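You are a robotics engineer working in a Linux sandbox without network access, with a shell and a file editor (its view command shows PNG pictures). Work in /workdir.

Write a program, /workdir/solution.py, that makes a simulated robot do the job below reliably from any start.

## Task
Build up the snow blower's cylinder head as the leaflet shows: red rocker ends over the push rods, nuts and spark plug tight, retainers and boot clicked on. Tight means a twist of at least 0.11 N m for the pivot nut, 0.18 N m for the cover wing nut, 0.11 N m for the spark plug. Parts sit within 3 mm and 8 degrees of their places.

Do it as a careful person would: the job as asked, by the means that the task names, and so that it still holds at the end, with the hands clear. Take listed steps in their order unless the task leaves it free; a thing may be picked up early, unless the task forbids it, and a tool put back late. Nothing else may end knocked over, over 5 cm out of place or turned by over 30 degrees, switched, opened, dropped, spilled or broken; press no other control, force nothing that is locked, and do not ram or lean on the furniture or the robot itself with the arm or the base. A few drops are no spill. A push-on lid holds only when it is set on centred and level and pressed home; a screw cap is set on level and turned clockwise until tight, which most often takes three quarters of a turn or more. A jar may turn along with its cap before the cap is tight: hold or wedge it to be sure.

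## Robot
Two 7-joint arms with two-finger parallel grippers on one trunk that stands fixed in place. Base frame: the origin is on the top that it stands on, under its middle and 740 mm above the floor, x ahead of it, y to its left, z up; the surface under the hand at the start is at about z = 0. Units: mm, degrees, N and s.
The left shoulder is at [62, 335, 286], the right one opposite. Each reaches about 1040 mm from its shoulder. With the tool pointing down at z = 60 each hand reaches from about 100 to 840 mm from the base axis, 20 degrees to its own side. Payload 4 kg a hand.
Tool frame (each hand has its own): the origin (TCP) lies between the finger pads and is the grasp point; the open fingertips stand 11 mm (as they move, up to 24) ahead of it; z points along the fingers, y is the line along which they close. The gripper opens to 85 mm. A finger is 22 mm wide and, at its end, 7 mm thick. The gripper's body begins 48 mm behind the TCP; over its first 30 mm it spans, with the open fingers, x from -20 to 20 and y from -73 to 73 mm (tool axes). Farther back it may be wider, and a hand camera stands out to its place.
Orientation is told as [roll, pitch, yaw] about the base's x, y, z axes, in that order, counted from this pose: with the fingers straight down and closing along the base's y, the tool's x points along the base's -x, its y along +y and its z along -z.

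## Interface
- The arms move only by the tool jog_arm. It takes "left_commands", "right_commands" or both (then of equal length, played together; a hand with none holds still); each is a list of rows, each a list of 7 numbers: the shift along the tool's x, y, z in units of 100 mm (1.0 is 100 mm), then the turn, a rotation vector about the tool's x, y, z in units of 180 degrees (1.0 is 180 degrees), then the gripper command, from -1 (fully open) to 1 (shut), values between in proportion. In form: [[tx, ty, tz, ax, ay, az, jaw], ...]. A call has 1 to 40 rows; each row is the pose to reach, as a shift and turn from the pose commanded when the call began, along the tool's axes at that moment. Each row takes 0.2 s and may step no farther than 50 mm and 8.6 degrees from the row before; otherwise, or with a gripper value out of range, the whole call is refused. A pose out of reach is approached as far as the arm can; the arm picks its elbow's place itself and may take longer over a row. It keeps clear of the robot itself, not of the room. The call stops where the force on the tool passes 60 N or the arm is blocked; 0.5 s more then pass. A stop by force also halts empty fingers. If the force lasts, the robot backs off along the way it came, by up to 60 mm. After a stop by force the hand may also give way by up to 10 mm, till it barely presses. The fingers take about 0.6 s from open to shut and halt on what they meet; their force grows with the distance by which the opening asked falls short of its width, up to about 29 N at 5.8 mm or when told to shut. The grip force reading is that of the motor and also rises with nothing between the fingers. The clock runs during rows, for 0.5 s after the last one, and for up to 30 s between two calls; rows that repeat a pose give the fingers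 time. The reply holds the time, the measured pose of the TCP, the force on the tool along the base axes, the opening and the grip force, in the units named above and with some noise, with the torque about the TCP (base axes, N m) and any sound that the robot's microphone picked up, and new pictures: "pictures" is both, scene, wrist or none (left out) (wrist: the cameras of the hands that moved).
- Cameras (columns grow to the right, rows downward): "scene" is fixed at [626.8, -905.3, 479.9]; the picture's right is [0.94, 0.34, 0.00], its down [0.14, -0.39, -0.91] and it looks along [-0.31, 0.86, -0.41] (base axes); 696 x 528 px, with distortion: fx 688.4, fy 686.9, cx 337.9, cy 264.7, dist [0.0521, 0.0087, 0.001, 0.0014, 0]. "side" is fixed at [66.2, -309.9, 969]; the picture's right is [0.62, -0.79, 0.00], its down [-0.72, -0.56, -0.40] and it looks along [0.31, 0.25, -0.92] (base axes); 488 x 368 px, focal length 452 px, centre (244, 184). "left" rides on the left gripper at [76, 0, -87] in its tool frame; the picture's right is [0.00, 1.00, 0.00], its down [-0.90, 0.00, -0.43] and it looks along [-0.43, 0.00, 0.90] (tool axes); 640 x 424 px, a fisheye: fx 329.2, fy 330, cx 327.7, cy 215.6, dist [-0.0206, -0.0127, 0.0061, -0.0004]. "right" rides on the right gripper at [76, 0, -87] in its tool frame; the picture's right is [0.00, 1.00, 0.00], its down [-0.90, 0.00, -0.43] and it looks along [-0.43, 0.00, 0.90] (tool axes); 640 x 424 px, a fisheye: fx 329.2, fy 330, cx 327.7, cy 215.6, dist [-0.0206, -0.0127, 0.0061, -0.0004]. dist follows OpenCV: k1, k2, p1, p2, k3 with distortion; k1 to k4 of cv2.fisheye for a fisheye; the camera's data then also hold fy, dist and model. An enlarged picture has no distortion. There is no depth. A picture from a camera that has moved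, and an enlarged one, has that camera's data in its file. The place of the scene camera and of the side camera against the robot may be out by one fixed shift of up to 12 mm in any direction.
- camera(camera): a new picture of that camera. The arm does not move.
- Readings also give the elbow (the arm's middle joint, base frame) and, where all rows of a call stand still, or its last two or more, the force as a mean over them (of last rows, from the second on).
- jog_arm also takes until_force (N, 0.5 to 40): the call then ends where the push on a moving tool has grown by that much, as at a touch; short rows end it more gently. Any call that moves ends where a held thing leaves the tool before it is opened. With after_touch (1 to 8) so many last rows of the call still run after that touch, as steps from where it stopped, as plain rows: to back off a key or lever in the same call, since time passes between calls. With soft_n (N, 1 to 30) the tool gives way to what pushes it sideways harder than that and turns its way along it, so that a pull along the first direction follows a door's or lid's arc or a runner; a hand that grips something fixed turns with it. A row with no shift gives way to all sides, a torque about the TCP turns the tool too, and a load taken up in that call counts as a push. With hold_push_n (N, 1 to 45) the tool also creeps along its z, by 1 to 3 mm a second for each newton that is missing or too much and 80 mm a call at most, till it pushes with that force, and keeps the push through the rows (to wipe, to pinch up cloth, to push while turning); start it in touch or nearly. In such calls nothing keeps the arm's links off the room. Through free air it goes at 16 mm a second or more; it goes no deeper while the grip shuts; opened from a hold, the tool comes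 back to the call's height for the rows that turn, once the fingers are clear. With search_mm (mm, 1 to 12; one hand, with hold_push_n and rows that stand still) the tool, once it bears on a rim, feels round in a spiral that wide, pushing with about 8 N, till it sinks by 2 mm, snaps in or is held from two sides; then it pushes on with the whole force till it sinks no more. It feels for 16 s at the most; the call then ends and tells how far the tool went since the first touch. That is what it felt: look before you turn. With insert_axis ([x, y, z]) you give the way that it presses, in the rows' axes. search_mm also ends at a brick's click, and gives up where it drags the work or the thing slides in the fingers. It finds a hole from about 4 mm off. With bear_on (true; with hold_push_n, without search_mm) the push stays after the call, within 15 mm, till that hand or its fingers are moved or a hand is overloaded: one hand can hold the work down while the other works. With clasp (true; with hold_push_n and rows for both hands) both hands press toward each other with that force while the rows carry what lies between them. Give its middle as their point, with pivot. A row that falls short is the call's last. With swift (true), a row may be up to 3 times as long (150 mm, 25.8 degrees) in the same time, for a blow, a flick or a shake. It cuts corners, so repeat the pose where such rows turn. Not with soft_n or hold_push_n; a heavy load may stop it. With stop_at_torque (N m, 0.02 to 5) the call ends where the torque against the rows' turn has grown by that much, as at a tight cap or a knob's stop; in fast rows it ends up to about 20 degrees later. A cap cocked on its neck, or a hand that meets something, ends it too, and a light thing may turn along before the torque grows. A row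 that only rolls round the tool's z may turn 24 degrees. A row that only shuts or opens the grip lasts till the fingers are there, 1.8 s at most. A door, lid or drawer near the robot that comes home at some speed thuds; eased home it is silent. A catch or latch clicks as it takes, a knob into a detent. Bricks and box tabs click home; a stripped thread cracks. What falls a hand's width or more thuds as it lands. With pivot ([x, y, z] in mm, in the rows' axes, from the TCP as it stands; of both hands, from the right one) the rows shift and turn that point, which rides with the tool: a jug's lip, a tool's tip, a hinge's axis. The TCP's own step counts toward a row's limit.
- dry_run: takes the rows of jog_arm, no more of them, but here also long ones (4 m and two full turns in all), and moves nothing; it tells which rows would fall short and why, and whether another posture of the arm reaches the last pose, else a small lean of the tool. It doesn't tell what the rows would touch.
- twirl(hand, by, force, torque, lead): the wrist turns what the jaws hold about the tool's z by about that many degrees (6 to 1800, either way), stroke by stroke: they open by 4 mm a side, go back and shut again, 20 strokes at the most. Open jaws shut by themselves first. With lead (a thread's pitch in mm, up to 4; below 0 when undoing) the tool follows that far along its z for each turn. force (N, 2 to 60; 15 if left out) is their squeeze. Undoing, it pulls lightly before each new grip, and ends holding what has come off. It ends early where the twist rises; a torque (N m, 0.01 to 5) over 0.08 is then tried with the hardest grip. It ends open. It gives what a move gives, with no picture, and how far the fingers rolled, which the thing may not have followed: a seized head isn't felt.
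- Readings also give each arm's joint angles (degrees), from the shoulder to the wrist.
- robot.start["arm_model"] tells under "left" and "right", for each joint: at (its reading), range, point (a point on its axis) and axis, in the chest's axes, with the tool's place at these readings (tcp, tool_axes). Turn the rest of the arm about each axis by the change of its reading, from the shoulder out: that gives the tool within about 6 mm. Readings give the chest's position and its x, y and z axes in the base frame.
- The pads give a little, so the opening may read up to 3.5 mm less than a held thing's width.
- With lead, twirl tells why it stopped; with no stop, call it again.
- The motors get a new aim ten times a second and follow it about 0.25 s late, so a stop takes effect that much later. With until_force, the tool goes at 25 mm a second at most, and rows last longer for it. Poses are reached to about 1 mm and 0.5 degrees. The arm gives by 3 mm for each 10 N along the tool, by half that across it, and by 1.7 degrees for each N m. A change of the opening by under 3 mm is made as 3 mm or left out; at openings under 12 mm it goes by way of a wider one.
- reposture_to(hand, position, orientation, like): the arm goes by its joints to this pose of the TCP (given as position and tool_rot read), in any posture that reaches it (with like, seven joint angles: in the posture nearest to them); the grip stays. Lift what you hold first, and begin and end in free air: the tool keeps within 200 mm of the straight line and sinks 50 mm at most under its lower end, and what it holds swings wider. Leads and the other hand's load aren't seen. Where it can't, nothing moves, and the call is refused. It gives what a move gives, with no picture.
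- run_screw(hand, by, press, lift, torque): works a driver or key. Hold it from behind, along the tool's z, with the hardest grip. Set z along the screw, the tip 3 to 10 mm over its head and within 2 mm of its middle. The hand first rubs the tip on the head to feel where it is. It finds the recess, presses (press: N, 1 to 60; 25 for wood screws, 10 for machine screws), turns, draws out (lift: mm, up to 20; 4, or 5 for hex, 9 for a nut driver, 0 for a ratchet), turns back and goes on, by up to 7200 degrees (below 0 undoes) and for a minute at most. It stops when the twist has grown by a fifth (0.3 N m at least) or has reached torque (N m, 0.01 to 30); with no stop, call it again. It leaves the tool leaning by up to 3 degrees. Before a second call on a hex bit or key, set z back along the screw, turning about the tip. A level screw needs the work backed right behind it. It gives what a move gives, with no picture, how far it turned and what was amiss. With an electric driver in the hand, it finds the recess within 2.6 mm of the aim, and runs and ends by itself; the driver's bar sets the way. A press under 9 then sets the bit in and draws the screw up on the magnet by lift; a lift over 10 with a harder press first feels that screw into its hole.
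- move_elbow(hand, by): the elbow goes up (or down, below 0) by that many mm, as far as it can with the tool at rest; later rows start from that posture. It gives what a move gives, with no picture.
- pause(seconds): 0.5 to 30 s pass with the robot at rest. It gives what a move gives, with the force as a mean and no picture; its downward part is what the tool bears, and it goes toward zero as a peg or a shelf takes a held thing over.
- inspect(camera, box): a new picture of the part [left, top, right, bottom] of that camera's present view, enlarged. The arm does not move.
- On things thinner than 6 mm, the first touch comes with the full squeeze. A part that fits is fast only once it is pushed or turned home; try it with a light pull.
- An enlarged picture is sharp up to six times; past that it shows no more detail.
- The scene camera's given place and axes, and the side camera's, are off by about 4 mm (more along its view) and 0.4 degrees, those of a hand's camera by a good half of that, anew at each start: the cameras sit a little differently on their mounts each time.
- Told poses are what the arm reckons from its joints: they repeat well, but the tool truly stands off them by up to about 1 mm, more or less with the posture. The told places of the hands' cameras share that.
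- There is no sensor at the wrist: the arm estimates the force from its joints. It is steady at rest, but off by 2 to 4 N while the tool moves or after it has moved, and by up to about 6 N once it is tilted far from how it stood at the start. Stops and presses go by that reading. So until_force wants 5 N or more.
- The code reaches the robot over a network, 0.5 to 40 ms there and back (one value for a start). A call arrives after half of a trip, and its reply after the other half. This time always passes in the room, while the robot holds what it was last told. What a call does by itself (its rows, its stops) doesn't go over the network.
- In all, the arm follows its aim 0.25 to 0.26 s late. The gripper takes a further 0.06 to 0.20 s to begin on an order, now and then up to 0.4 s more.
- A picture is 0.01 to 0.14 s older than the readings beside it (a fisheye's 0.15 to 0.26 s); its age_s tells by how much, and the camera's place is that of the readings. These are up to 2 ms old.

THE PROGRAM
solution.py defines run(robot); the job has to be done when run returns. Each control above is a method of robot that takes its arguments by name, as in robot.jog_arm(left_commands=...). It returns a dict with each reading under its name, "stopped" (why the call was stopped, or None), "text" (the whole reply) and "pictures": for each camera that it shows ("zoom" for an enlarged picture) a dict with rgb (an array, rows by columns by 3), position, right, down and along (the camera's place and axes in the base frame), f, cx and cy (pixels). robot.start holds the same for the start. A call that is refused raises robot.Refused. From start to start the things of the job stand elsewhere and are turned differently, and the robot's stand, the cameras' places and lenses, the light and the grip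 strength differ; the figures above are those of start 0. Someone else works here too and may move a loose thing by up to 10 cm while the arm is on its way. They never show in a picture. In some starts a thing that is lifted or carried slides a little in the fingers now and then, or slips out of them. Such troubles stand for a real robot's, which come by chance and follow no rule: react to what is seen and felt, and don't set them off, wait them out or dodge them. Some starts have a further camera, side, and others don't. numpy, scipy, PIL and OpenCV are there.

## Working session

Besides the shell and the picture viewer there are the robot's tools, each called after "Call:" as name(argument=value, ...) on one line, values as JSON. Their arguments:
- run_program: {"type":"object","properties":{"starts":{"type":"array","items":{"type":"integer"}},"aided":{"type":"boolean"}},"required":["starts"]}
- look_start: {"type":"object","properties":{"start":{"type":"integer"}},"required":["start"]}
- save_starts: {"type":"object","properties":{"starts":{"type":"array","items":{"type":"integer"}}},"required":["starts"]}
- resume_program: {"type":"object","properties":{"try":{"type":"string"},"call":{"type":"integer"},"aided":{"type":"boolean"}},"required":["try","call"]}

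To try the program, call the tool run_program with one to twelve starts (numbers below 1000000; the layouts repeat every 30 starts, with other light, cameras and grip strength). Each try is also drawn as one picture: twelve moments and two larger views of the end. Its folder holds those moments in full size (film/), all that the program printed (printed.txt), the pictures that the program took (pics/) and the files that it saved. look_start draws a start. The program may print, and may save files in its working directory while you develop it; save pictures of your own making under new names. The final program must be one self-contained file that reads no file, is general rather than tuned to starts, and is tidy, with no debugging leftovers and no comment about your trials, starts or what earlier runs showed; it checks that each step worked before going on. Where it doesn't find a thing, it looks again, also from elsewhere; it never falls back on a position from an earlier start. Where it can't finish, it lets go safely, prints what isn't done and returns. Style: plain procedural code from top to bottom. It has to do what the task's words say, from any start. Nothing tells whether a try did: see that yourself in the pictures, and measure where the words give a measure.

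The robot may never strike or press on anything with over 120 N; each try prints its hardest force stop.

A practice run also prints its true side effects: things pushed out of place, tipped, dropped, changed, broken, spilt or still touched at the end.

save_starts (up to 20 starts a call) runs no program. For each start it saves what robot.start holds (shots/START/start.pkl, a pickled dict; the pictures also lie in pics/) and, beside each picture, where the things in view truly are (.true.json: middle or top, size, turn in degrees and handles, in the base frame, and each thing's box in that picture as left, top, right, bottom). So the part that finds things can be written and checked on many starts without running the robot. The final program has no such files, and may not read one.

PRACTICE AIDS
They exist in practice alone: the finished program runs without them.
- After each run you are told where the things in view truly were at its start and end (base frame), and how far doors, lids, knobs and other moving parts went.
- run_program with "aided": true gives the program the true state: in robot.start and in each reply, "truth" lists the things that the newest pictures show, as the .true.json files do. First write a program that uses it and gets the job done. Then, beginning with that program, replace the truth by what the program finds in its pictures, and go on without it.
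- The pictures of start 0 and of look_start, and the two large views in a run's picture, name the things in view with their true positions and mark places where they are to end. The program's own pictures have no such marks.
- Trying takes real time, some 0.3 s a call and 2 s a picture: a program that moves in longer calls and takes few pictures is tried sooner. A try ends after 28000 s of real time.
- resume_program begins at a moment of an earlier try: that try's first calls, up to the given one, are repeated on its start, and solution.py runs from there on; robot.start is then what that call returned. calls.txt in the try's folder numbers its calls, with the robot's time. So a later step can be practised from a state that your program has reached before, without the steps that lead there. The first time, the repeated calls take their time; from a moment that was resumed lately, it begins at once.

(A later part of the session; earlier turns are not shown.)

```bash
cd /workdir; cat src/50_fitting.py src/55_finding.py
```

```text
# --------------------------------------------------------------------------------------
# Fitting a shape's edges to the edges in views
# --------------------------------------------------------------------------------------


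def outline(form, T, view, covers=()):
    """Indices of the shape's edge points that the view shows. Covers are (solids, pose) that may hide them."""
    eye = apply(inv(T), eye_of(view))
    first, second = [((eye - form["points"]) * form[side]).sum(axis=1) > 0 for side in ("n1", "n2")]
    shown = np.flatnonzero((first != second) | (first & form["sharp"]))
    at = pixels(view, apply(T, form["points"][shown]))
    shown = shown[((at > 3) & (at < np.array(view["rgb"].shape[1::-1]) - 4)).all(axis=1)]
    for solids, place in [(form["solids"], T), *covers]:
        to_cover = inv(place)
        shown = shown[~hidden_by(solids, apply(to_cover @ T, form["points"][shown]), apply(to_cover, eye_of(view)))]
    return shown


def edge_evidence(form, T, view, reach, covers=()):
    """For each shown edge point, the strength and offset of the picture's edges across it."""
    shown = outline(form, T, view, covers)
    points = apply(T, form["points"][shown])
    at = pixels(view, points)
    along = unit(pixels(view, points + 0.01 * form["along"][shown] @ T[:3, :3].T) - at)
    across = along[:, ::-1] * (-1, 1)
    steps = np.arange(-reach - 2, reach + 3)
    profile = np.zeros((len(shown), len(steps), 3), np.float32)
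    for aside in (-2, 0, 2) if len(shown) else ():
        probes = (at + aside * along)[:, None] + steps[:, None] * across[:, None]
        profile += cv2.remap(view["smooth"], probes.astype(np.float32), None, cv2.INTER_LINEAR,
                             borderMode=cv2.BORDER_REPLICATE) / 3
    slope = np.linalg.norm(profile[:, 2:] - profile[:, :-2], axis=2) / (profile.mean(axis=(1, 2))[:, None] + 20)
    before, here, after = slope[:, :-2], slope[:, 1:-1], slope[:, 2:]
    return {"points": points, "across": across, "weight": form["weight"][shown], "shown": shown,
            "strength": np.where((here > before) & (here >= after), here ** 2 / (here ** 2 + 0.12 ** 2), 0),
            "offset": steps[2:-2] + np.clip(0.5 * (before - after) / np.minimum(before - 2 * here + after, -1e-9), -0.5, 0.5)}


def edge_motion(view, evidence):
    """How the edge points move across their edges per mm that they move in the camera's axes, and their places."""
    local = apply(inv(view["pose"]), evidence["points"])
    across = evidence["across"]
    return np.c_[across, -(across * local[:, :2]).sum(axis=1) / local[:, 2]] * view["f"] / local[:, 2:], local


def pose_slopes(view, evidence, origin):
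    slopes = edge_motion(view, evidence)[0] @ view["pose"][:3, :3].T
    return np.c_[slopes, np.radians(np.cross(evidence["points"] - origin, slopes))]


def camera_slopes(view, evidence):
    slopes, local = edge_motion(view, evidence)
    return np.c_[-slopes, -np.radians(np.cross(local, slopes))]


def settle(slopes, evidence, reach, firmness, pull):
    """The step that lays the edge points on the picture's edges, with the prior (firmness, pull)."""
    strength, offset, weight = [np.concatenate([e[key] for e in evidence]) for key in ("strength", "offset", "weight")]
    step = np.zeros(slopes.shape[1])
    for width in np.geomspace(reach / 2, max(0.8, reach / 8), 8):
        match = strength * np.exp(-0.5 * ((offset - (slopes @ step)[:, None]) / width) ** 2)
        total = match.sum(axis=1) + 1e-9
        trust = 0.2 * weight * total / (total + 0.25) / width ** 2
        step = np.linalg.solve(slopes.T @ (slopes * trust[:, None]) + firmness,
                               slopes.T @ (trust * (match * offset).sum(axis=1) / total) + firmness @ pull)
    return step


def firmness_of(spread, axes=np.eye(3)):
    """The prior for a pose that may be off by this spread of shift and turn along the axes."""
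    both = np.kron(np.eye(2), axes[:3, :3])
    return both @ np.diag(np.array(spread, float) ** -2) @ both.T


def refine(form, T, views, firmness, reaches=(16, 8, 4), covers=(), guess=None):
    """Moves the pose until the shape's edges lie on the edges in the views."""
    guess = T if guess is None else guess
    for reach in reaches:
        evidence = [edge_evidence(form, T, view, reach, covers) for view in views]
        slopes = np.concatenate([pose_slopes(view, e, T[:3, 3]) for view, e in zip(views, evidence)])
        T = nudged(T, settle(slopes, evidence, reach, firmness, step_between(T, guess)))
    return T


def edge_match(form, T, views, covers=(), width=1.5):
    """The share of the shape's shown edges that the views confirm."""
    confirmed = total = 0
    for view in views:
        e = edge_evidence(form, T, view, int(3 * width), covers)
        confirmed += e["weight"] @ (e["strength"] * np.exp(-0.5 * (e["offset"] / width) ** 2)).max(axis=1)
        total += e["weight"].sum()
    return float(confirmed / (total + 3))


def calibrate(hand, T, views, covers=()):
    """Finds the error of the hand camera's mount from views of the head. Gives the head's pose."""
    guess, slack = T, np.zeros((len(views), 6))
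    firmness = np.diag(np.r_[10, 10, 0.1, 0.03, 0.03, 5, 1.8, 1.8, 3.5, 0.2, 0.2, 0.2,
                             np.tile([0.25] * 3 + [0.04] * 3, len(views))] ** -2)
    for reach in (16, 10, 6, 4, 4):
        posed = [aligned(view, extra) for view, extra in zip(views, slack)]
        evidence = [edge_evidence(SHAPES["head"], T, view, reach, covers) for view in posed]
        rows = []
        for i, (view, e) in enumerate(zip(posed, evidence)):
            own = camera_slopes(view, e)
            rows.append(np.c_[pose_slopes(view, e, T[:3, 3]), own, np.kron(np.eye(len(views))[i], own)])
        step = settle(np.concatenate(rows), evidence, reach, firmness,
                      np.r_[step_between(T, guess), -state["mount"][hand], -slack.ravel()])
        T = nudged(T, step[:6])
        state["mount"][hand] = state["mount"][hand] + step[6:12]
        slack += step[12:].reshape(-1, 6)
    return levelled(T)


# --------------------------------------------------------------------------------------
# Finding parts by their colours and silhouettes
# --------------------------------------------------------------------------------------

WOODEN = ("small board", "large board")


def soft_step(x):
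    return 0.5 + 0.5 * np.tanh(x)


def balanced(view, gain):
    """Brightness, redness and yellowness of each pixel once the camera's colour cast is taken out."""
    red, green, blue = np.log(view["smooth"] * np.float32(gain) + 3).transpose(2, 0, 1)
    return np.exp(green), 100 * (red - green), 100 * (green - blue)


def colour_maps(view):
    """How well each pixel goes with each colour of the parts, from 0 to 1."""
    if "maps" not in view:
        light, redness, yellowness = balanced(view, state["gain"][view["hand"]])
        grey = soft_step((31 - redness - yellowness) / 9)
        gold = soft_step((yellowness - 0.5 * redness - 50) / 8) * soft_step((light - 40) / 12) * soft_step((60 - redness) / 8)
        orange = soft_step((redness - 0.6 * yellowness - 19) / 4) * soft_step((light * np.exp(redness / 100) - 70) / 15)
        foreign = np.maximum(grey, np.maximum(gold, orange))
        view["maps"] = {"dark": np.maximum(grey * soft_step((125 - light) / 35), 0.7 * soft_step((24 - light) / 6)),
                        "steel": (0.5 + 0.5 * grey * np.tanh((light - 50) / 20)) * (1 - gold),
                        "white": np.sqrt(grey) * soft_step((light - 110) / 30), "gold": gold, "orange": orange,
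                        "red": orange * soft_step((redness - yellowness - 45) / 15), "grey": grey,
                        "board": np.maximum(soft_step((redness - 25) / 3) * (1 - orange), 0.5 * orange),
                        "foreign": foreign, "wood": 1 - foreign}
    return view["maps"]


def paint(canvas, points, value):
    if len(points) > 2:
        cv2.fillConvexPoly(canvas, cv2.convexHull(np.int32(np.clip(points, -3e4, 3e4) * 8 + 0.5)), value, shift=3)


def silhouette(view, solids, T, canvas=None):
    canvas = np.zeros(view["rgb"].shape[:2], np.uint8) if canvas is None else canvas
    for body in solids:
        points = apply(T, body["corners"])
        if apply(inv(view["pose"]), points)[:, 2].min() < 20:
            points = apply(T, np.linspace(body["edges"][:, 0], body["edges"][:, 1], 30).reshape(-1, 3))
            points = points[apply(inv(view["pose"]), points)[:, 2] > 20]
        paint(canvas, pixels(view, points), 1)
    return canvas


def unclaimed(view, but=()):
    """The pixels that neither the fingers nor any known thing account for."""
    canvas = silhouette(view, finger_solids(view["gap"], view["gap"]), view["tool"])
    for name, thing in things.items():
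        if name not in but and name not in WOODEN:
            silhouette(view, SHAPES[thing["kind"]]["solids"], thing["pose"], canvas)
    return 1 - cv2.dilate(canvas, np.ones((5, 5), np.uint8)).astype(np.float32)


def sampled(picture, view, points):
    return cv2.remap(picture, pixels(view, points).astype(np.float32), None, cv2.INTER_LINEAR)


def level_grid(centre, radius, step, height=0.0):
    steps = np.arange(-radius, radius + 1, float(step))
    return np.dstack([*np.meshgrid(centre[0] + steps, centre[1] + steps), np.full((len(steps),) * 2, float(height))])


def find_sites(views, masks, centre, radius, colour="foreign", heights=(5, 17)):
    """Places round the centre where something unknown lies, as (middle, half width)."""
    ground = level_grid(centre, radius, 2)
    found = np.zeros(ground.shape[:2], bool)
    for height in heights:
        seen = sum(sampled(mask, view, ground + Z * height) for view, mask in zip(views, masks))
        coloured = sum(sampled(colour_maps(view)[colour] * mask, view, ground + Z * height) for view, mask in zip(views, masks))
        found |= coloured > 0.55 * seen + 0.15
    on_leaflet = apply(inv(things["leaflet"]["pose"]), ground)
    found &= (on_leaflet[..., 1] < -6) | (np.abs(on_leaflet[..., 0]) > 240)
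    found = cv2.morphologyEx(found.astype(np.uint8), cv2.MORPH_CLOSE, np.ones((3, 3), np.uint8))
    stats = cv2.connectedComponentsWithStats(found)[2][1:]
    return [(ground[y, x] + (w - 1, h - 1, 12), float(max(w, h)))
            for x, y, w, h, area in sorted(stats, key=lambda row: -row[4]) if area >= 22 and max(w, h) < 110]


def attitudes(kind):
    """The ways in which a part of this kind may be turned."""
    ups, yaw_step, yaw_span = RESTS[kind]
    round_part = kind in ("spring", "retainer", "nut", "rod", "boot", "plug")
    return np.array([turn(Z * yaw) @ turn_between(unit(up), Z) for up in ups
                     for yaw in range(0, 1 if round_part and abs(up[2]) > 0.99 else yaw_span, yaw_step)])


def leaning(tilts, azimuths=(0,)):
    return [turn(Z * azimuth) @ turn(Y * tilt) @ Z for tilt in tilts for azimuth in (azimuths if tilt % 180 else (0,))]


RESTS = {"spring": (leaning((0, 30, 60, 90)), 20, 360), "retainer": (leaning((0, 25, 45, 65, 90)), 20, 360),
         "nut": (leaning((0, 30, 60, 90)), 20, 360), "rod": (leaning((0, 78, 90)), 6, 360),
         "boot": (leaning((0, 70, 90, 110, 180)), 12, 360), "plug": (leaning((0, 64, 77, 90, 103, 116)), 10, 360),
         "rocker": ([turn(Y * roll) @ turn(X * pitch) @ Z for roll in (0, 90, 180, 270) for pitch in (-16, 0, 16)]
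                    + leaning((35,), (0, 180)), 10, 360),
         "wing nut": (leaning((0, 25, 50, 80, 110, 145, 180), range(0, 180, 45)), 20, 360),
         "cover": (leaning((0,)), 6, 180)}


def silhouette_search(kind, site, views, masks, levels=(0, 6, 12)):
    """The poses at the site at which the part's silhouette goes best with the views, with their scores."""
    form, turns, (middle, extent) = SHAPES[kind], attitudes(kind), site
    scale = max(1.2, form["radius"] / 18)
    half, spread = int(form["radius"] / scale) + 4, max(8.0, extent - form["radius"] / 2)
    colours = sorted({body["colour"] for body in form["solids"]})
    lifts = -(form["corners"] @ turns[:, 2].T).min(axis=0)
    steps = np.arange(-spread, spread + 0.1, max(scale, spread / 14))
    grid = np.stack(np.meshgrid(steps, steps, np.array(levels, float)), axis=-1).reshape(-1, 3)
    places = middle * (1, 1, 0) + grid + lifts[:, None, None] * Z
    centre = places.mean(axis=(0, 1))
    total = np.zeros(places.shape[:2])
    for view, mask in zip(views, masks):
        sight = unit(centre - eye_of(view))
        axes = turn_between(Z, sight)[:, :2]
        distance = norm(centre - eye_of(view))

        def flattened(points):
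            return points @ axes / scale / (1 + points @ sight / distance)[..., None]

        offsets = flattened(places - centre)
        wide = int(np.abs(offsets).max()) + 1
        lattice = np.arange(-wide - half, wide + half + 1) * scale
        plane = centre + np.dstack(np.meshgrid(lattice, lattice)) @ axes.T
        crop = np.stack([sampled((2 * colour_maps(view)[colour] - 1) * mask, view, plane) for colour in colours + ["wood"]])
        patches = np.lib.stride_tricks.sliding_window_view(crop, (len(crop), 2 * half + 1, 2 * half + 1))
        templates = np.zeros((len(turns), *patches.shape[-3:]), np.float32)
        for template, R in zip(templates, turns):
            labels = np.zeros(template.shape[1:], np.uint8)
            for body in sorted(form["solids"], key=lambda body: -body["middle"] @ R.T @ sight):
                paint(labels, 0.94 * flattened(body["corners"] @ R.T) + half, 1 + colours.index(body["colour"]))
            template[:-1] = (labels == np.arange(1, len(crop))[:, None, None]) * (0.6 / np.count_nonzero(labels))
            rim = (cv2.dilate(labels, np.ones((5, 5), np.uint8)) > 0) & (labels == 0)
            template[-1] = rim * (0.4 / rim.sum())
        scores = templates.reshape(len(turns), -1) @ patches.reshape((2 * wide + 1) ** 2, -1).T
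        total += np.take_along_axis(scores, (np.round(offsets) + wide).astype(int) @ (1, 2 * wide + 1), axis=1) / len(views)
    return [(total[i].max(), pose(turns[i], places[i, total[i].argmax()])) for i in np.argsort(-total.max(axis=1))]


def silhouette_match(kind, T, views, masks):
    """How well the colours in and round the part's silhouette go with it, from -1 to 1."""
    sums, weights = np.zeros(2), np.zeros(2)
    for view, mask in zip(views, masks):
        maps = colour_maps(view)
        solids = sorted(SHAPES[kind]["solids"], key=lambda body: -norm(apply(T, body["middle"]) - eye_of(view)))
        labels = np.zeros(mask.shape, np.uint8)
        for i, body in enumerate(solids):
            paint(labels, pixels(view, apply(T, body["corners"])), i + 1)
        per_mm = view["f"] / norm(T[:3, 3] - eye_of(view))
        rim = (cv2.dilate(labels, np.ones((int(3 * per_mm) * 2 + 1,) * 2, np.uint8)) > 0) & (labels == 0)
        for part, region, colour in [(0, labels == i + 1, body["colour"]) for i, body in enumerate(solids)] + [(1, rim, "wood")]:
            sums[part] += (2 * maps[colour][region] - 1) @ mask[region] / per_mm ** 2
            weights[part] += (0.15 + 0.85 * mask[region]).sum() / per_mm ** 2
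    return float(sums / (weights + 5) @ (0.6, 0.4))


def same_attitude(kind, A, B):
    if kind in ("rocker", "wing nut", "cover"):
        twins = (B,) if kind == "rocker" else (B, B @ upright(0, 0, 0, 180))
        return min(norm(step_between(A, twin)[3:]) for twin in twins) < 24
    apart = angle(A[:3, 2], B[:3, 2])
    return (apart if kind in ("boot", "plug") else min(apart, 180 - apart)) < 24


def bulky(but=()):
    return [(SHAPES[thing["kind"]]["solids"], thing["pose"]) for name, thing in things.items()
            if name not in but and thing["kind"] in ("head", "cover", "trunk", "leaflet")]


def lowest(kind, T):
    return float(apply(T, SHAPES[kind]["corners"])[:, 2].min())


def laid_flat(kind, T):
    """The nearest pose in which the part rests flat on the bench or a board, if there is one close by."""
    up = T[2, :3]
    rests = {"rocker": (Z, X, -X), "plug": (Z,), "wing nut": (Z, -Z), "cover": (Z,)}.get(kind, (Z, -Z, unit(up * (1, 1, 0))))
    rest = max(rests, key=lambda rest: rest @ up)
    if angle(rest, up) > 16:
        return None
    flat = pose(T[:3, :3] @ turn_between(rest, up), T[:3, 3])
    level = min((0, 11.8), key=lambda level: abs(level - lowest(kind, flat)))
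    return shifted(flat, Z * (level - lowest(kind, flat))) if abs(level - lowest(kind, flat)) < 6.5 else None


def fitted(kind, T, views, masks, covers):
    """The pose refined on the edges, and how sure it is that the part lies there, from about 0 to 1."""
    form = SHAPES[kind]
    per_mm = min(view["f"] / norm(T[:3, 3] - eye_of(view)) for view in views)
    reaches = [max(3, int(mm * per_mm)) for mm in ((12, 6, 3, 2) if kind == "cover" else (4, 2, 0.8))]
    poses = [(0, refine(form, T, views, firmness_of((4, 4, 4, 12, 12, 12)), reaches, covers))]
    for flat in filter(lambda flat: flat is not None, (laid_flat(kind, T), laid_flat(kind, poses[0][1]))):
        poses.append((0.05, refine(form, flat, views, firmness_of((4, 4, 0.4, 0.1, 0.1, 12)), reaches, covers)))
    return max([(0.5 * silhouette_match(kind, T, views, masks) + 0.6 * edge_match(form, T, views, covers, max(1.0, 0.25 * per_mm))
                 + bonus + 0.05 * min(0.0, lowest(kind, T) + 1.5), T) for bonus, T in poses], key=lambda fit: fit[0])


def showing(point, views, masks, share=0.5):
    """The views in which nothing known hides the point, and their masks."""
    clear = [i for i, (view, mask) in enumerate(zip(views, masks)) if sampled(mask, view, point + PROBES[None]).mean() > share]
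    return [views[i] for i in clear], [masks[i] for i in clear]


def identify(site, kinds, views, masks, but=(), tries=4):
    """For each likely kind, the best fit at the site as (sureness, kind, pose)."""
    views, masks = showing(site[0], views, masks)
    ranked = {kind: silhouette_search(kind, site, views, masks) for kind in kinds
              if views and SHAPES[kind]["radius"] < 2.3 * site[1] + 8}
    least = max([0.1] + [poses[0][0] - 0.25 for poses in ranked.values()])
    results = []
    for kind, poses in ranked.items():
        starts = []
        for score, T in poses:
            if score > least and len(starts) < tries and not any(same_attitude(kind, T, start) for start in starts):
                starts.append(T)
        starts += [T for score, T in poses if score > least and T[2, 2] > 0.999 and not any(T is start for start in starts)][:1]
        if kind == "plug":
            starts = [T @ upright(0, 0, 0, spin) for T in starts[:2] for spin in (0, 20, 40)]
        if kind in ("nut", "boot"):
            starts += [T @ pose(turn(X * 180)) for T in starts]
        fits = [fitted(kind, T, views, masks, bulky(but)) for T in starts]
        if fits:
            sureness, T = max(fits, key=lambda fit: fit[0])
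            results.append((sureness, kind, T))
    return sorted(results, key=lambda result: -result[0])
```

```bash
cd /workdir; cat src/57_survey.py src/60_planning.py
```

```text
# --------------------------------------------------------------------------------------
# Locating the head, the boards and the leaflet
# --------------------------------------------------------------------------------------

BENCH_COLOUR, DECK_COLOUR = np.array([177.0, 150.0, 110.6]), np.array([155.0, 155.0, 155.0])


def colour_gain(views, grid, colour):
    """The factors that give the surface under this grid its known colour."""
    seen = np.concatenate([sampled(view["smooth"], view, grid).reshape(-1, 3) for view in views])
    return colour / np.median(seen[(seen.max(axis=1) < 245) & (seen.max(axis=1) > 5)], axis=0)


def find_rectangle(views, colour, size, grid, allowed, yaws=range(0, 180, 3)):
    """The pose on the grid at which a rectangle of this colour stands out best from what is round it."""
    masks = [unclaimed(view, [name for name in things if things[name]["kind"] not in ("trunk", "arm base")]) for view in views]
    seen = sum(sampled(mask, view, grid) for view, mask in zip(views, masks))
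    picture = sum(sampled((2 * colour_maps(view)[colour] - 1) * mask, view, grid) for view, mask in zip(views, masks))
    picture /= np.maximum(seen, 1)
    step = grid[0, 1, 0] - grid[0, 0, 0]
    offsets = level_grid((0, 0), step * int((norm(size) / 2 + 25) / step), step)
    best = (-np.inf, None)
    for yaw in yaws:
        beyond = (np.abs(offsets @ turn(Z * yaw))[..., :2] - np.array(size) / 2).max(axis=2)
        within, round_it = (beyond < 0) & (beyond > -35), (beyond > 0) & (beyond < 18)
        kernel = np.float32(within / within.sum() - round_it / round_it.sum())
        scores = np.where(allowed, cv2.filter2D(picture, -1, kernel, borderType=cv2.BORDER_CONSTANT), -np.inf)
        if scores.max() > best[0]:
            best = (scores.max(), upright(*grid.reshape(-1, 3)[scores.argmax(), :2], 0, yaw))
    return best[1]


def fit_level(kind, starts, views, covers=(), reaches=(14, 8, 4, 3)):
    """The best fit of a thing that stands on the bench, from these starting poses, as (edge match, pose)."""
    poses = [levelled(refine(SHAPES[kind], T, views, firmness_of((12, 12, 0.03, 0.01, 0.01, 6)), reaches, covers))
             for T in starts]
    return max([(edge_match(SHAPES[kind], T, views, covers), T) for T in poses], key=lambda fit: fit[0])


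def find_head(views, centre, radius):
    grid = level_grid(centre, radius + 130, 4, DECK)
    T = find_rectangle(views, "grey", (168, 118), grid, np.linalg.norm(grid[..., :2] - centre[:2], axis=2) < radius)
    return fit_level("head", [T, T @ upright(0, 0, 0, 180)], views)


def find_furnishings(views):
    """Locates the head, the boards to its left and right and the leaflet behind them. Tells whether all were seen."""
    state["gain"] = {views[0]["hand"]: colour_gain(views, level_grid((330, -120), 230, 8), BENCH_COLOUR)}
    head_match, head = find_head(views, np.array([330.0, -170.0, 0]), 330)
    grid = level_grid(head[:3, 3], 540, 4, 12)
    away = grid - head[:3, 3]
    beside = (np.linalg.norm(away, axis=2) > 150) & (np.linalg.norm(away, axis=2) < 390)
    boards = [find_rectangle(views, "board", size, grid, beside & (side * away @ unit([-0.4, 1, 0]) > 110))
              for size, side in (((200, 170), 1), ((220, 170), -1))]
    row = np.degrees(np.arctan2(*(boards[1] - boards[0])[1::-1, 3]))
    matches = [head_match]
    for name, T in zip(WOODEN, boards):
        match, T = fit_level(name, [T @ upright(0, 0, 0, 90 * round(wrap(row - yaw_of(T)) / 90))], views,
                             [(SHAPES["head"]["solids"], head)])
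        things[name] = {"kind": name, "pose": T}
        matches.append(match)
    things["head"] = {"kind": "head", "pose": head}
    state["bench"] = bench = upright(*things["small board"]["pose"][:2, 3], 0, yaw_of(things["small board"]["pose"]))
    grid = level_grid(apply(bench, (380, 190, 0)), 400, 4)
    T = find_rectangle(views, "foreign", (430, 40), grid, np.abs(apply(inv(bench), grid)[..., :2] - (380, 175)).max(axis=2) < 70,
                       yaw_of(bench) + np.arange(-20, 21, 2))
    match, T = fit_level("leaflet", [T @ pose(None, (x, -20, 0)) for x in (-20, 0, 20)], views)
    things["leaflet"] = {"kind": "leaflet", "pose": T}
    log("furnishings", np.round(matches + [match], 2))
    return min(matches) > 0.2


def move_head(T):
    for thing in things.values():
        if "seat" in thing:
            thing["pose"] = T @ inv(things["head"]["pose"]) @ thing["pose"]
    things["head"]["pose"] = T


def calibrate_on_head(hand):
    """Finds the colour cast and the mounting error of this hand's camera from views of the head."""
    activate(hand)
    middle = things["head"]["pose"][:3, 3]
    views = look_at(hand, middle + 60 * Z, 115, 280, 4, ["head"])
    if not views:
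        state["gain"][hand] = state["gain"][other(hand)]
        return
    state["gain"][hand] = colour_gain(views, level_grid(middle, 45, 3, DECK), DECK_COLOUR)
    match, T = find_head(views, middle, 110)
    T = calibrate(hand, T, views)
    log("calibrated", hand, len(views), round(match, 2), state["mount"][hand], step_between(things["head"]["pose"], T), fit=("head", T, [aligned(view) for view in views], ()))
    if match < 0.25:
        raise Trouble("the cylinder head was not found again from close by")
    move_head(T)


def survey_bench():
    """Finds the furnishings from high over the bench and sets up both hand cameras."""
    for x, aside, z in ((330, 0, 490), (280, 70, 520), (370, 120, 500)):
        lookout = pose(turn(Z * 215) @ turn(Y * -6) @ DOWN, (x, min(-250, tool_pose("left")[1, 3] - 300) - aside, z))
        follow("right", sweep("right", tool_pose("right"), lookout) + [lookout] * 2)
        if find_furnishings([snap("right", np.array([*p, 0.0]), 420) for p in ((230, 50), (380, -190), (500, -420))]):
            break
    else:
        raise Trouble("the cylinder head and the parts boards were not found")
    park("right")
    behind = apply(inv(state["bench"]), tool_pose("left")[:3, 3])[1]
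    glide("left", shifted(tool_pose("left"), -state["bench"][:3, 1] * max(0, behind - 120)))
    for hand in HANDS:
        calibrate_on_head(hand)


# --------------------------------------------------------------------------------------
# Keeping track of the loose parts
# --------------------------------------------------------------------------------------

COUNTS = {"spring": 2, "retainer": 2, "rod": 2, "rocker": 2, "nut": 2, "plug": 1, "cover": 1, "wing nut": 1, "boot": 1}
SURE = 0.58     # from this sureness on, a fit is taken to be a part


def loose_parts(kinds=tuple(COUNTS)):
    return [name for name, thing in things.items() if thing["kind"] in kinds and "seat" not in thing]


def missing_kinds():
    kinds = [thing["kind"] for thing in things.values()]
    return [kind for kind in COUNTS if kinds.count(kind) < COUNTS[kind]]


def add_part(kind, T):
    """Notes a part that was missing, unless it would lie in another one."""
    if kind not in missing_kinds() or any(norm(things[name]["pose"][:3, 3] - T[:3, 3]) < 9 for name in loose_parts()):
        return False
    name = next(name for name in (kind + " 1", kind + " 2") if name not in things)
    things[name] = {"kind": kind, "pose": T, "failed": []}
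    if kind not in missing_kinds():
        state["lost"].pop(kind, None)
    log("found", name, T[:3, 3], T[:3, 2])
    return True


def forget(name, last_seen):
    log("forget", name, last_seen)
    state["lost"][things.pop(name)["kind"]] = last_seen * (1, 1, 0)


def forget_vanished(views):
    for name in loose_parts():
        kind, T = things[name]["kind"], things[name]["pose"]
        clear, masks = showing(T[:3, 3], views, [unclaimed(view, [name]) for view in views], 0.99)
        if clear and kind != "rod" and fitted(kind, T, clear, masks, bulky([name]))[0] < 0.42:
            forget(name, T[:3, 3])


def note_rods_in_holders(views):
    for x in (-80, 80) if "rod" in missing_kinds() else ():
        T = things["small board"]["pose"] @ pose(None, (x, 60, 45))
        covers = bulky() + [(SHAPES["small board"]["solids"], things["small board"]["pose"])]
        T = refine(SHAPES["rod"], T, views, firmness_of((1.5, 1.5, 0.4, 1, 1, 1)), (5, 3), covers)
        log("rod in holder", round(edge_match(SHAPES["rod"], T, views, covers), 2))
        if edge_match(SHAPES["rod"], T, views, covers) > 0.35:
            add_part("rod", T)


def note_parts(views, centre, radius):
    """Brings what is known about the loose parts round the centre up to date."""
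    forget_vanished(views)
    note_rods_in_holders(views)
    masks = [unclaimed(view) for view in views]
    for middle, extent in find_sites(views, masks, centre, radius + 40, "orange", (45,)) if "cover" in missing_kinds() else ():
        for sureness, kind, T in identify((middle + 30 * Z, extent), ["cover"], views, masks):
            if sureness > SURE - 0.08:
                add_part(kind, T)
    tried = []
    while True:
        masks = [unclaimed(view) for view in views]
        fits = []
        for site in find_sites(views, masks, centre, radius):
            if site[1] < 70 and not any(norm(site[0] - middle) < 2.5 and abs(site[1] - extent) < 2.5 for middle, extent in tried):
                kinds = [kind for kind in missing_kinds() if kind != "cover"]
                found = [(sureness + 0.25 * min(1, SHAPES[kind]["radius"] / site[1]), kind, T)
                         for sureness, kind, T in identify(site, kinds, views, masks, tries=2) if sureness > SURE]
                log("site", site[0][:2], site[1], [(round(fit[0], 2), fit[1]) for fit in found])
                if found:
                    fits.append(max(found, key=lambda fit: fit[0]))
                else:
                    tried.append(site)
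        if not [add_part(kind, T) for _, kind, T in sorted(fits, key=lambda fit: -fit[0])].count(True):
            return


def search_round(hand, centre, radius, count=2):
    """Looks for parts round the centre, from other sides than before."""
    earlier = state.setdefault("searched from", {}).setdefault((*np.round(centre[:2] / 60), radius), [])
    views = look_at(hand, centre + 10 * Z, radius + 25, 150 + 1.5 * radius, count, loose_parts(["cover"]), earlier)
    earlier += [eye_of(view) for view in views]
    for board in WOODEN:
        if views and norm(things[board]["pose"][:3, 3] - centre) < 120:
            match, T = fit_level(board, [things[board]["pose"]], views, bulky())
            log("board", round(match, 2), step_between(things[board]["pose"], T), fit=(board, T, views, bulky()))
            if match > 0.3:
                things[board]["pose"] = T
    if views:
        note_parts(views, centre, radius)


def hand_for(point):
    """The hand that has the best view of the point, the one at work if it will do."""
    def sides(hand):
        return sum(reach_margin(hand, rolled(hand, point + 110 * Z + 45 * turn(Z * yaw) @ X, -Z, 0)) > 6
                   for yaw in range(0, 360, 45))

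    hand = state["hand"]
    return hand if sides(hand) >= min(6, sides(other(hand))) else other(hand)


def search_for(kinds):
    """Looks over the bench, ever wider and with both hands, until no part of these kinds is missing."""
    zones = [(things[name]["pose"][:3, 3], 190) for name in (*WOODEN, "head")]
    outskirts = [(apply(state["bench"], (x, y, 0)), 190) for x, y in ((240, -200), (520, -170), (0, -200), (650, 30),
                                                                      (-170, 30), (40, 170))]
    clues = [(state["lost"][kind], 130) for kind in kinds if kind in state["lost"]]
    for hand, places in (("right", clues + zones + clues + zones[:2]), ("left", clues + zones[::2]), ("right", outskirts + zones)):
        for centre, radius in places:
            if not set(kinds) & set(missing_kinds()):
                return
            activate(hand_for(centre) if radius < 190 else hand)
            search_round(state["hand"], centre, radius)


# --------------------------------------------------------------------------------------
# Planning a move: a grasp, and where the part goes with it (to its seat, or down again on the bench)
# --------------------------------------------------------------------------------------

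ROUND = ("spring", "retainer", "rod", "nut", "plug", "boot")
REVERSIBLE = ("spring", "retainer", "rod", "nut")

# Where the pads may bear: the closing axis (None: any across z), the width, the two ends of the
# line of contact, and whether the part can be fitted in that grip.
GRIPS = {
    "spring": [(None, 20, -10 * Z, 10 * Z, True), (Z, 22, -8 * X, 8 * X, False), (Z, 22, -8 * Y, 8 * Y, False)],
    "retainer": [(None, 22, -3.5 * Z, 3.5 * Z, True), (Z, 8, -9 * X, 9 * X, False), (Z, 8, -9 * Y, 9 * Y, False)],
    "rod": [(None, 6, 12 * Z, 31 * Z, True), (None, 6, -12 * Z, -31 * Z, True)],
    "rocker": [(X, 12, (0, 19, -2.5), (0, 35, -2.5), True), (X, 10, (0, -19, -3.5), (0, -35, -4.5), True),
               (X, 13.7, (0, -11, -1), (0, 11, -1), False), (Z, 11, (0, -11, -1), (0, 11, -1), False),
               (Y, 72, (-4.5, 0, -4.2), (4.5, 0, -4.2), False)],
    "nut": [(None, 16.6, -6 * Z, 6 * Z, True), (Z, 13, -7 * X, 7 * X, False), (Z, 13, -7 * Y, 7 * Y, False)],
    "plug": [(None, 12, -3 * Z, 20 * Z, True)],
    "cover": [(None, 29.6, 28 * Z, 39 * Z, True)],
    "wing nut": [(Y, 16, -8.5 * Z, 0.5 * Z, True), (X, 37.4, 1 * Z, 8 * Z, True)],
    "boot": [(None, 20, -8 * Z, 16 * Z, True)],
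}
LEAN = {"retainer": 35, "nut": 24, "spring": 14, "rocker": 20, "wing nut": 10}   # a part rights itself from this lean
FIT_TILT = {"rod": 50}     # how far the tool may stand off the part's axis while the part is fitted
PAD_PLACES = np.array([(across, depth) for across in (0, -4, 4, -8, 8) for depth in (-6, -3, -1.5, 0, 1.5, 3, 5, 8)])
KNOWN_GRASPS = {}


def closing_axes(axis, P):
    """The directions in the part's frame along which the fingers might close."""
    if axis is not None:
        return [axis, -axis]
    level = np.cross(P[2, :3], Z)
    level = unit(level) if norm(level) > 0.15 else X
    return [turn(Z * azimuth) @ level for azimuth in range(0, 360, 15)]


def grasps(kind, P):
    """Grasps of a part at the pose P, the firmest first. Their pose is the tool's, in the part's frame."""
    key = (kind, *P[2].round(3))
    if key not in KNOWN_GRASPS:
        KNOWN_GRASPS[key] = sorted(list_grasps(kind, P), key=lambda grasp: -grasp["merit"])
    return KNOWN_GRASPS[key]


def list_grasps(kind, P):
    found = []
    for axis, width, one_end, other_end, fits in GRIPS[kind]:
        line = np.linspace(one_end, other_end, 21)
        tips = np.array([(x, y * (width / 2 + 13), fingertip(width)) for x in (-11, 11) for y in (-1, 1)])
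        for y in closing_axes(axis, P):
            if abs(y @ P[2, :3]) > 0.72:
                continue
            down = -Z if abs(y[2]) < 0.5 else unit(y * (y @ P[2, :3]) - P[2, :3])
            for swing in np.arange(-180, 180, 7.5):
                z = turn(y * swing) @ down
                tilt = angle(z, -P[2, :3])
                if tilt > 57:
                    continue
                R = np.column_stack([np.cross(y, z), y, z])
                middles = np.c_[PAD_PLACES[:, 0], 0 * PAD_PLACES[:, 0], fingertip(width) - PAD_PLACES[:, 1]]
                on_pad = middles[:, None] + (line - line[10]) @ R
                covered = ((np.abs(on_pad[..., 0]) < 10.5) & (on_pad[..., 2] < fingertip(width) - 0.8)).mean(axis=1)
                length = covered * norm(line[-1] - line[0])
                origins = line[10] - middles @ R.T
                low = apply(P, origins)[:, 2] + (tips @ R.T @ P[2, :3]).min()
                family = (width, *line[10], *np.round(R, 2).ravel())
                for i in np.flatnonzero((length > 3.9) & (low > 0.9)):
                    merit = (min(length[i], 11) * 0.5 + 2 * covered[i] - 0.2 * abs(PAD_PLACES[i, 0]) - (tilt / 30) ** 2
                             - 4 * abs(y @ P[2, :3]) - 0.05 * abs(PAD_PLACES[i, 1] - 3))
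                    found.append({"pose": pose(R, origins[i]), "width": width, "fits": fits, "merit": merit,
                                  "family": family, "off axis": angle(z, -Z)})
    return found


def access(hand, T, width, cloud, sideways=True):
    """How the hand gets to the pose T from above: the room there, the fingers' opening and the poses on the way down."""
    near = cloud[np.linalg.norm(cloud - T[:3, 3], axis=1) < 125]
    room, opening = max([(min(finger_clearance(T, width, opening, near), 4) + 0.1 * (opening - width), opening)
                         for opening in (min(OPEN, width + 12), width + 7)])
    room -= 0.1 * (opening - width)
    if room < 0.8 or palm_clearance(T, cloud) < 6:
        return None
    for back in (0, 50, 110) if sideways and T[2, 2] > -0.98 else (0,):
        raised = shifted(T, Z * 12)
        turn_up = shifted(raised, -T[:3, 2] * back)
        way = straight(T, raised, 6) + straight(raised, turn_up, 17)
        way += straight(turn_up, shifted(turn_up, Z * max(20, CRUISE - turn_up[2, 3])), 20)
        if all(finger_clearance(A, width, opening, cloud) > min(room - 0.3, 3) and palm_clearance(A, cloud) > 6
               and reach_margin(hand, A) > -2 for A in way):
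            return {"room": room, "opening": opening,
                    "way": [shifted(turn_up, Z * max(0, 33 - back)), raised, T]}
    return None


def within_reach(hand, T):
    return reach_margin(hand, T) > 3 and arm_clearance(hand, T) > 0


def seat_for(hand, name, grasp, seats):
    """The best way to bring the part to one of its seats in this grasp."""
    kind = things[name]["kind"]
    flip = pose(turn(X * 180)) if kind in REVERSIBLE and grasp["pose"][2, 2] > 0 else np.eye(4)
    if not grasp["fits"] or angle((flip @ grasp["pose"])[:3, 2], -Z) > FIT_TILT.get(kind, 0) + 0.5:
        return None
    cloud = obstacles([name], seats[0][:3, 3], 260)
    options = []
    for seat in seats:
        T = seat @ flip @ grasp["pose"]
        if within_reach(hand, T) and finger_clearance(T, grasp["width"], grasp["width"] + 7, cloud) > 0.8:
            options.append((min(finger_clearance(T, grasp["width"], grasp["width"] + 12, cloud), 5)
                            + min(reach_margin(hand, T), 25) / 8 - abs(roll_of(hand, T)) / 90, seat @ flip, T))
    for _, seat, T in sorted(options, key=lambda option: -option[0]):
        entry = access(hand, T, grasp["width"], cloud, sideways=False)
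        if entry:
            return {**entry, "pose": seat, "seated": True}
    return None


def free_spots(name):
    """Open, level places on the bench or the boards where the part can be set down, the best first."""
    grid = apply(state["bench"], [(x, y, 0) for x in range(-130, 620, 20) for y in range(-190, 130, 20)])
    cloud = obstacles([name])
    level, room = np.zeros(len(grid)), cKDTree(cloud[cloud[:, 2] > 14, :2]).query(grid[:, :2])[0]
    for board in WOODEN:
        beyond = np.abs(apply(inv(things[board]["pose"]), grid)[:, :2]) - SHAPES[board]["corners"][:, :2].max(axis=0)
        level[beyond.max(axis=1) < 0] = 11.8
        room = np.minimum(room, np.where(beyond.max(axis=1) < 0, -2.2 * beyond.max(axis=1), beyond.max(axis=1) + 5))
    low_parts = [thing["pose"][:2, 3] for other_name, thing in things.items() if other_name != name]
    room = np.minimum(room, cKDTree(low_parts).query(grid[:, :2])[0] - 10)
    grid[:, 2] = level
    tall = cKDTree(cloud[cloud[:, 2] > 85, :2]).query(grid[:, :2])[0]
    merit = (np.minimum(room, 65) + np.minimum(tall, 170) / 4
             - np.linalg.norm(grid - things[name]["pose"][:3, 3], axis=1) / 15)
    spots = []
    for i in np.argsort(-merit):
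        if room[i] > max(34, SHAPES[things[name]["kind"]]["radius"] + 8) and all(norm(grid[i] - spot) > 70 for spot in spots):
            spots.append(grid[i])
    return spots[:7]


def rests_for(kind, grasp, upright_only):
    """Poses over the origin in which the part can be let go from this grasp, each with the pose it then settles in."""
    y, z = grasp["pose"][:3, 1], grasp["pose"][:3, 2]
    ups = [Z, -Z] if kind in REVERSIBLE else [Z]
    if not upright_only:
        ups += {"rocker": [X, -X], "wing nut": [Y, -Y], "cover": []}.get(
            kind, [unit(-z * (1, 1, 0))] if abs(z[2]) < 0.99 else [])
    rests = []
    for up in ups:
        if kind == "rod" and abs(up[2]) > 0.5 or angle(up, -z) > 57 + LEAN.get(kind, 0):
            continue
        lean = min(LEAN.get(kind, 0), max(0, angle(up, -z) - 30))
        held, settled = [pose(turn_between(u, Z)) for u in (turn(unit(np.cross(up, -z)) * lean) @ up, up)]
        held, settled = [shifted(P, -Z * lowest(kind, P)) for P in (held, settled)]
        low = apply(held @ grasp["pose"], finger_hull(grasp["width"], grasp["width"] + 7)["corners"])[:, 2].min()
        if 1.3 - low < (2.5 if kind in LEAN else 0.3):
            rests.append((shifted(held, Z * max(0, 1.3 - low)), settled))
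    return rests


def rest_for(hand, name, grasp, seats, moves, memo):
    """A way to set the part down from this grasp, so that this many more moves bring it to its seat."""
    kind = things[name]["kind"]
    for held, settled in rests_for(kind, grasp, moves == 1 and kind != "rod"):
        for number, spot in enumerate(memo["spots"]):
            places = [upright(*spot, yaw) for yaw in range(0, 360, 20)]
            places = [place for place in places if within_reach(hand, place @ held @ grasp["pose"])]
            for place in sorted(places, key=lambda place: -min(reach_margin(hand, place @ held @ grasp["pose"]), 25)
                                + abs(roll_of(hand, place @ held @ grasp["pose"])) / 10):
                P = place @ settled
                key = (number, moves, *np.round(P[:3, 2] * 2), *np.round(P[:3, 1] * 2 * (kind not in ROUND)))
                entry = memo.get(key, True) and access(hand, place @ held @ grasp["pose"], grasp["width"],
                                                       obstacles([name], spot))
                if entry and key not in memo:
                    memo[key] = any(move_by(either, name, P, seats, moves, memo, 1) for either in (hand, other(hand)))
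                if entry and memo[key]:
                    return {**entry, "pose": place @ held, "settled": P, "seated": False}
    return None


def move_by(hand, name, P, seats, moves, memo, choices=6):
    """The first of this many moves that bring the part from the pose P to its seat."""
    kind = things[name]["kind"]
    cloud = obstacles([name], P[:3, 3])
    own = SHAPES[kind]["cloud"]
    best, tried = None, {}
    for grasp in grasps(kind, P):
        G, width = grasp["pose"], grasp["width"]
        if best and (grasp["merit"] + 3.3 < best["merit"] or choices == 0):
            break
        off_axis = min(grasp["off axis"], 180 - grasp["off axis"]) if kind in REVERSIBLE else grasp["off axis"]
        if moves == 1 and (not grasp["fits"] or off_axis > FIT_TILT.get(kind, 0) + 0.5) or tried.get(grasp["family"], 0) > 3:
            continue
        if moves > 1 and not rests_for(kind, grasp, moves == 2 and kind != "rod"):
            continue
        if among(P @ G, things[name]["failed"], 12, 20):
            continue
        if grasp["family"] not in tried:
            tried[grasp["family"]] = 0 if within_reach(hand, P @ G) and palm_clearance(P @ G, cloud) > 0 else 9
        if tried[grasp["family"]] == 9 or best and grasp["merit"] + 3.3 - abs(roll_of(hand, P @ G)) / 150 < best["merit"]:
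            continue
        pick = access(hand, P @ G, width, cloud)
        if not pick or hull_distance(finger_hull(pick["opening"], pick["opening"]), apply(inv(G), own)) < 1.5:
            continue
        merit = grasp["merit"] + min(pick["room"], 3.5) - abs(roll_of(hand, P @ G)) / 150
        if best and merit <= best["merit"]:
            continue
        place = seat_for(hand, name, grasp, seats) if moves == 1 else rest_for(hand, name, grasp, seats, moves - 1, memo)
        tried[grasp["family"]] += 1
        if place:
            best, choices = {"hand": hand, "grasp": grasp, "pick": pick, "place": place, "merit": merit, "moves": moves}, choices - 1
    return best


def plan_move(name, seats, hands):
    memo = {"spots": free_spots(name)}
    for moves in (1, 2, 3):
        for hand in hands:
            plan = move_by(hand, name, things[name]["pose"], seats, moves, memo)
            if plan:
                return plan
    return None
```

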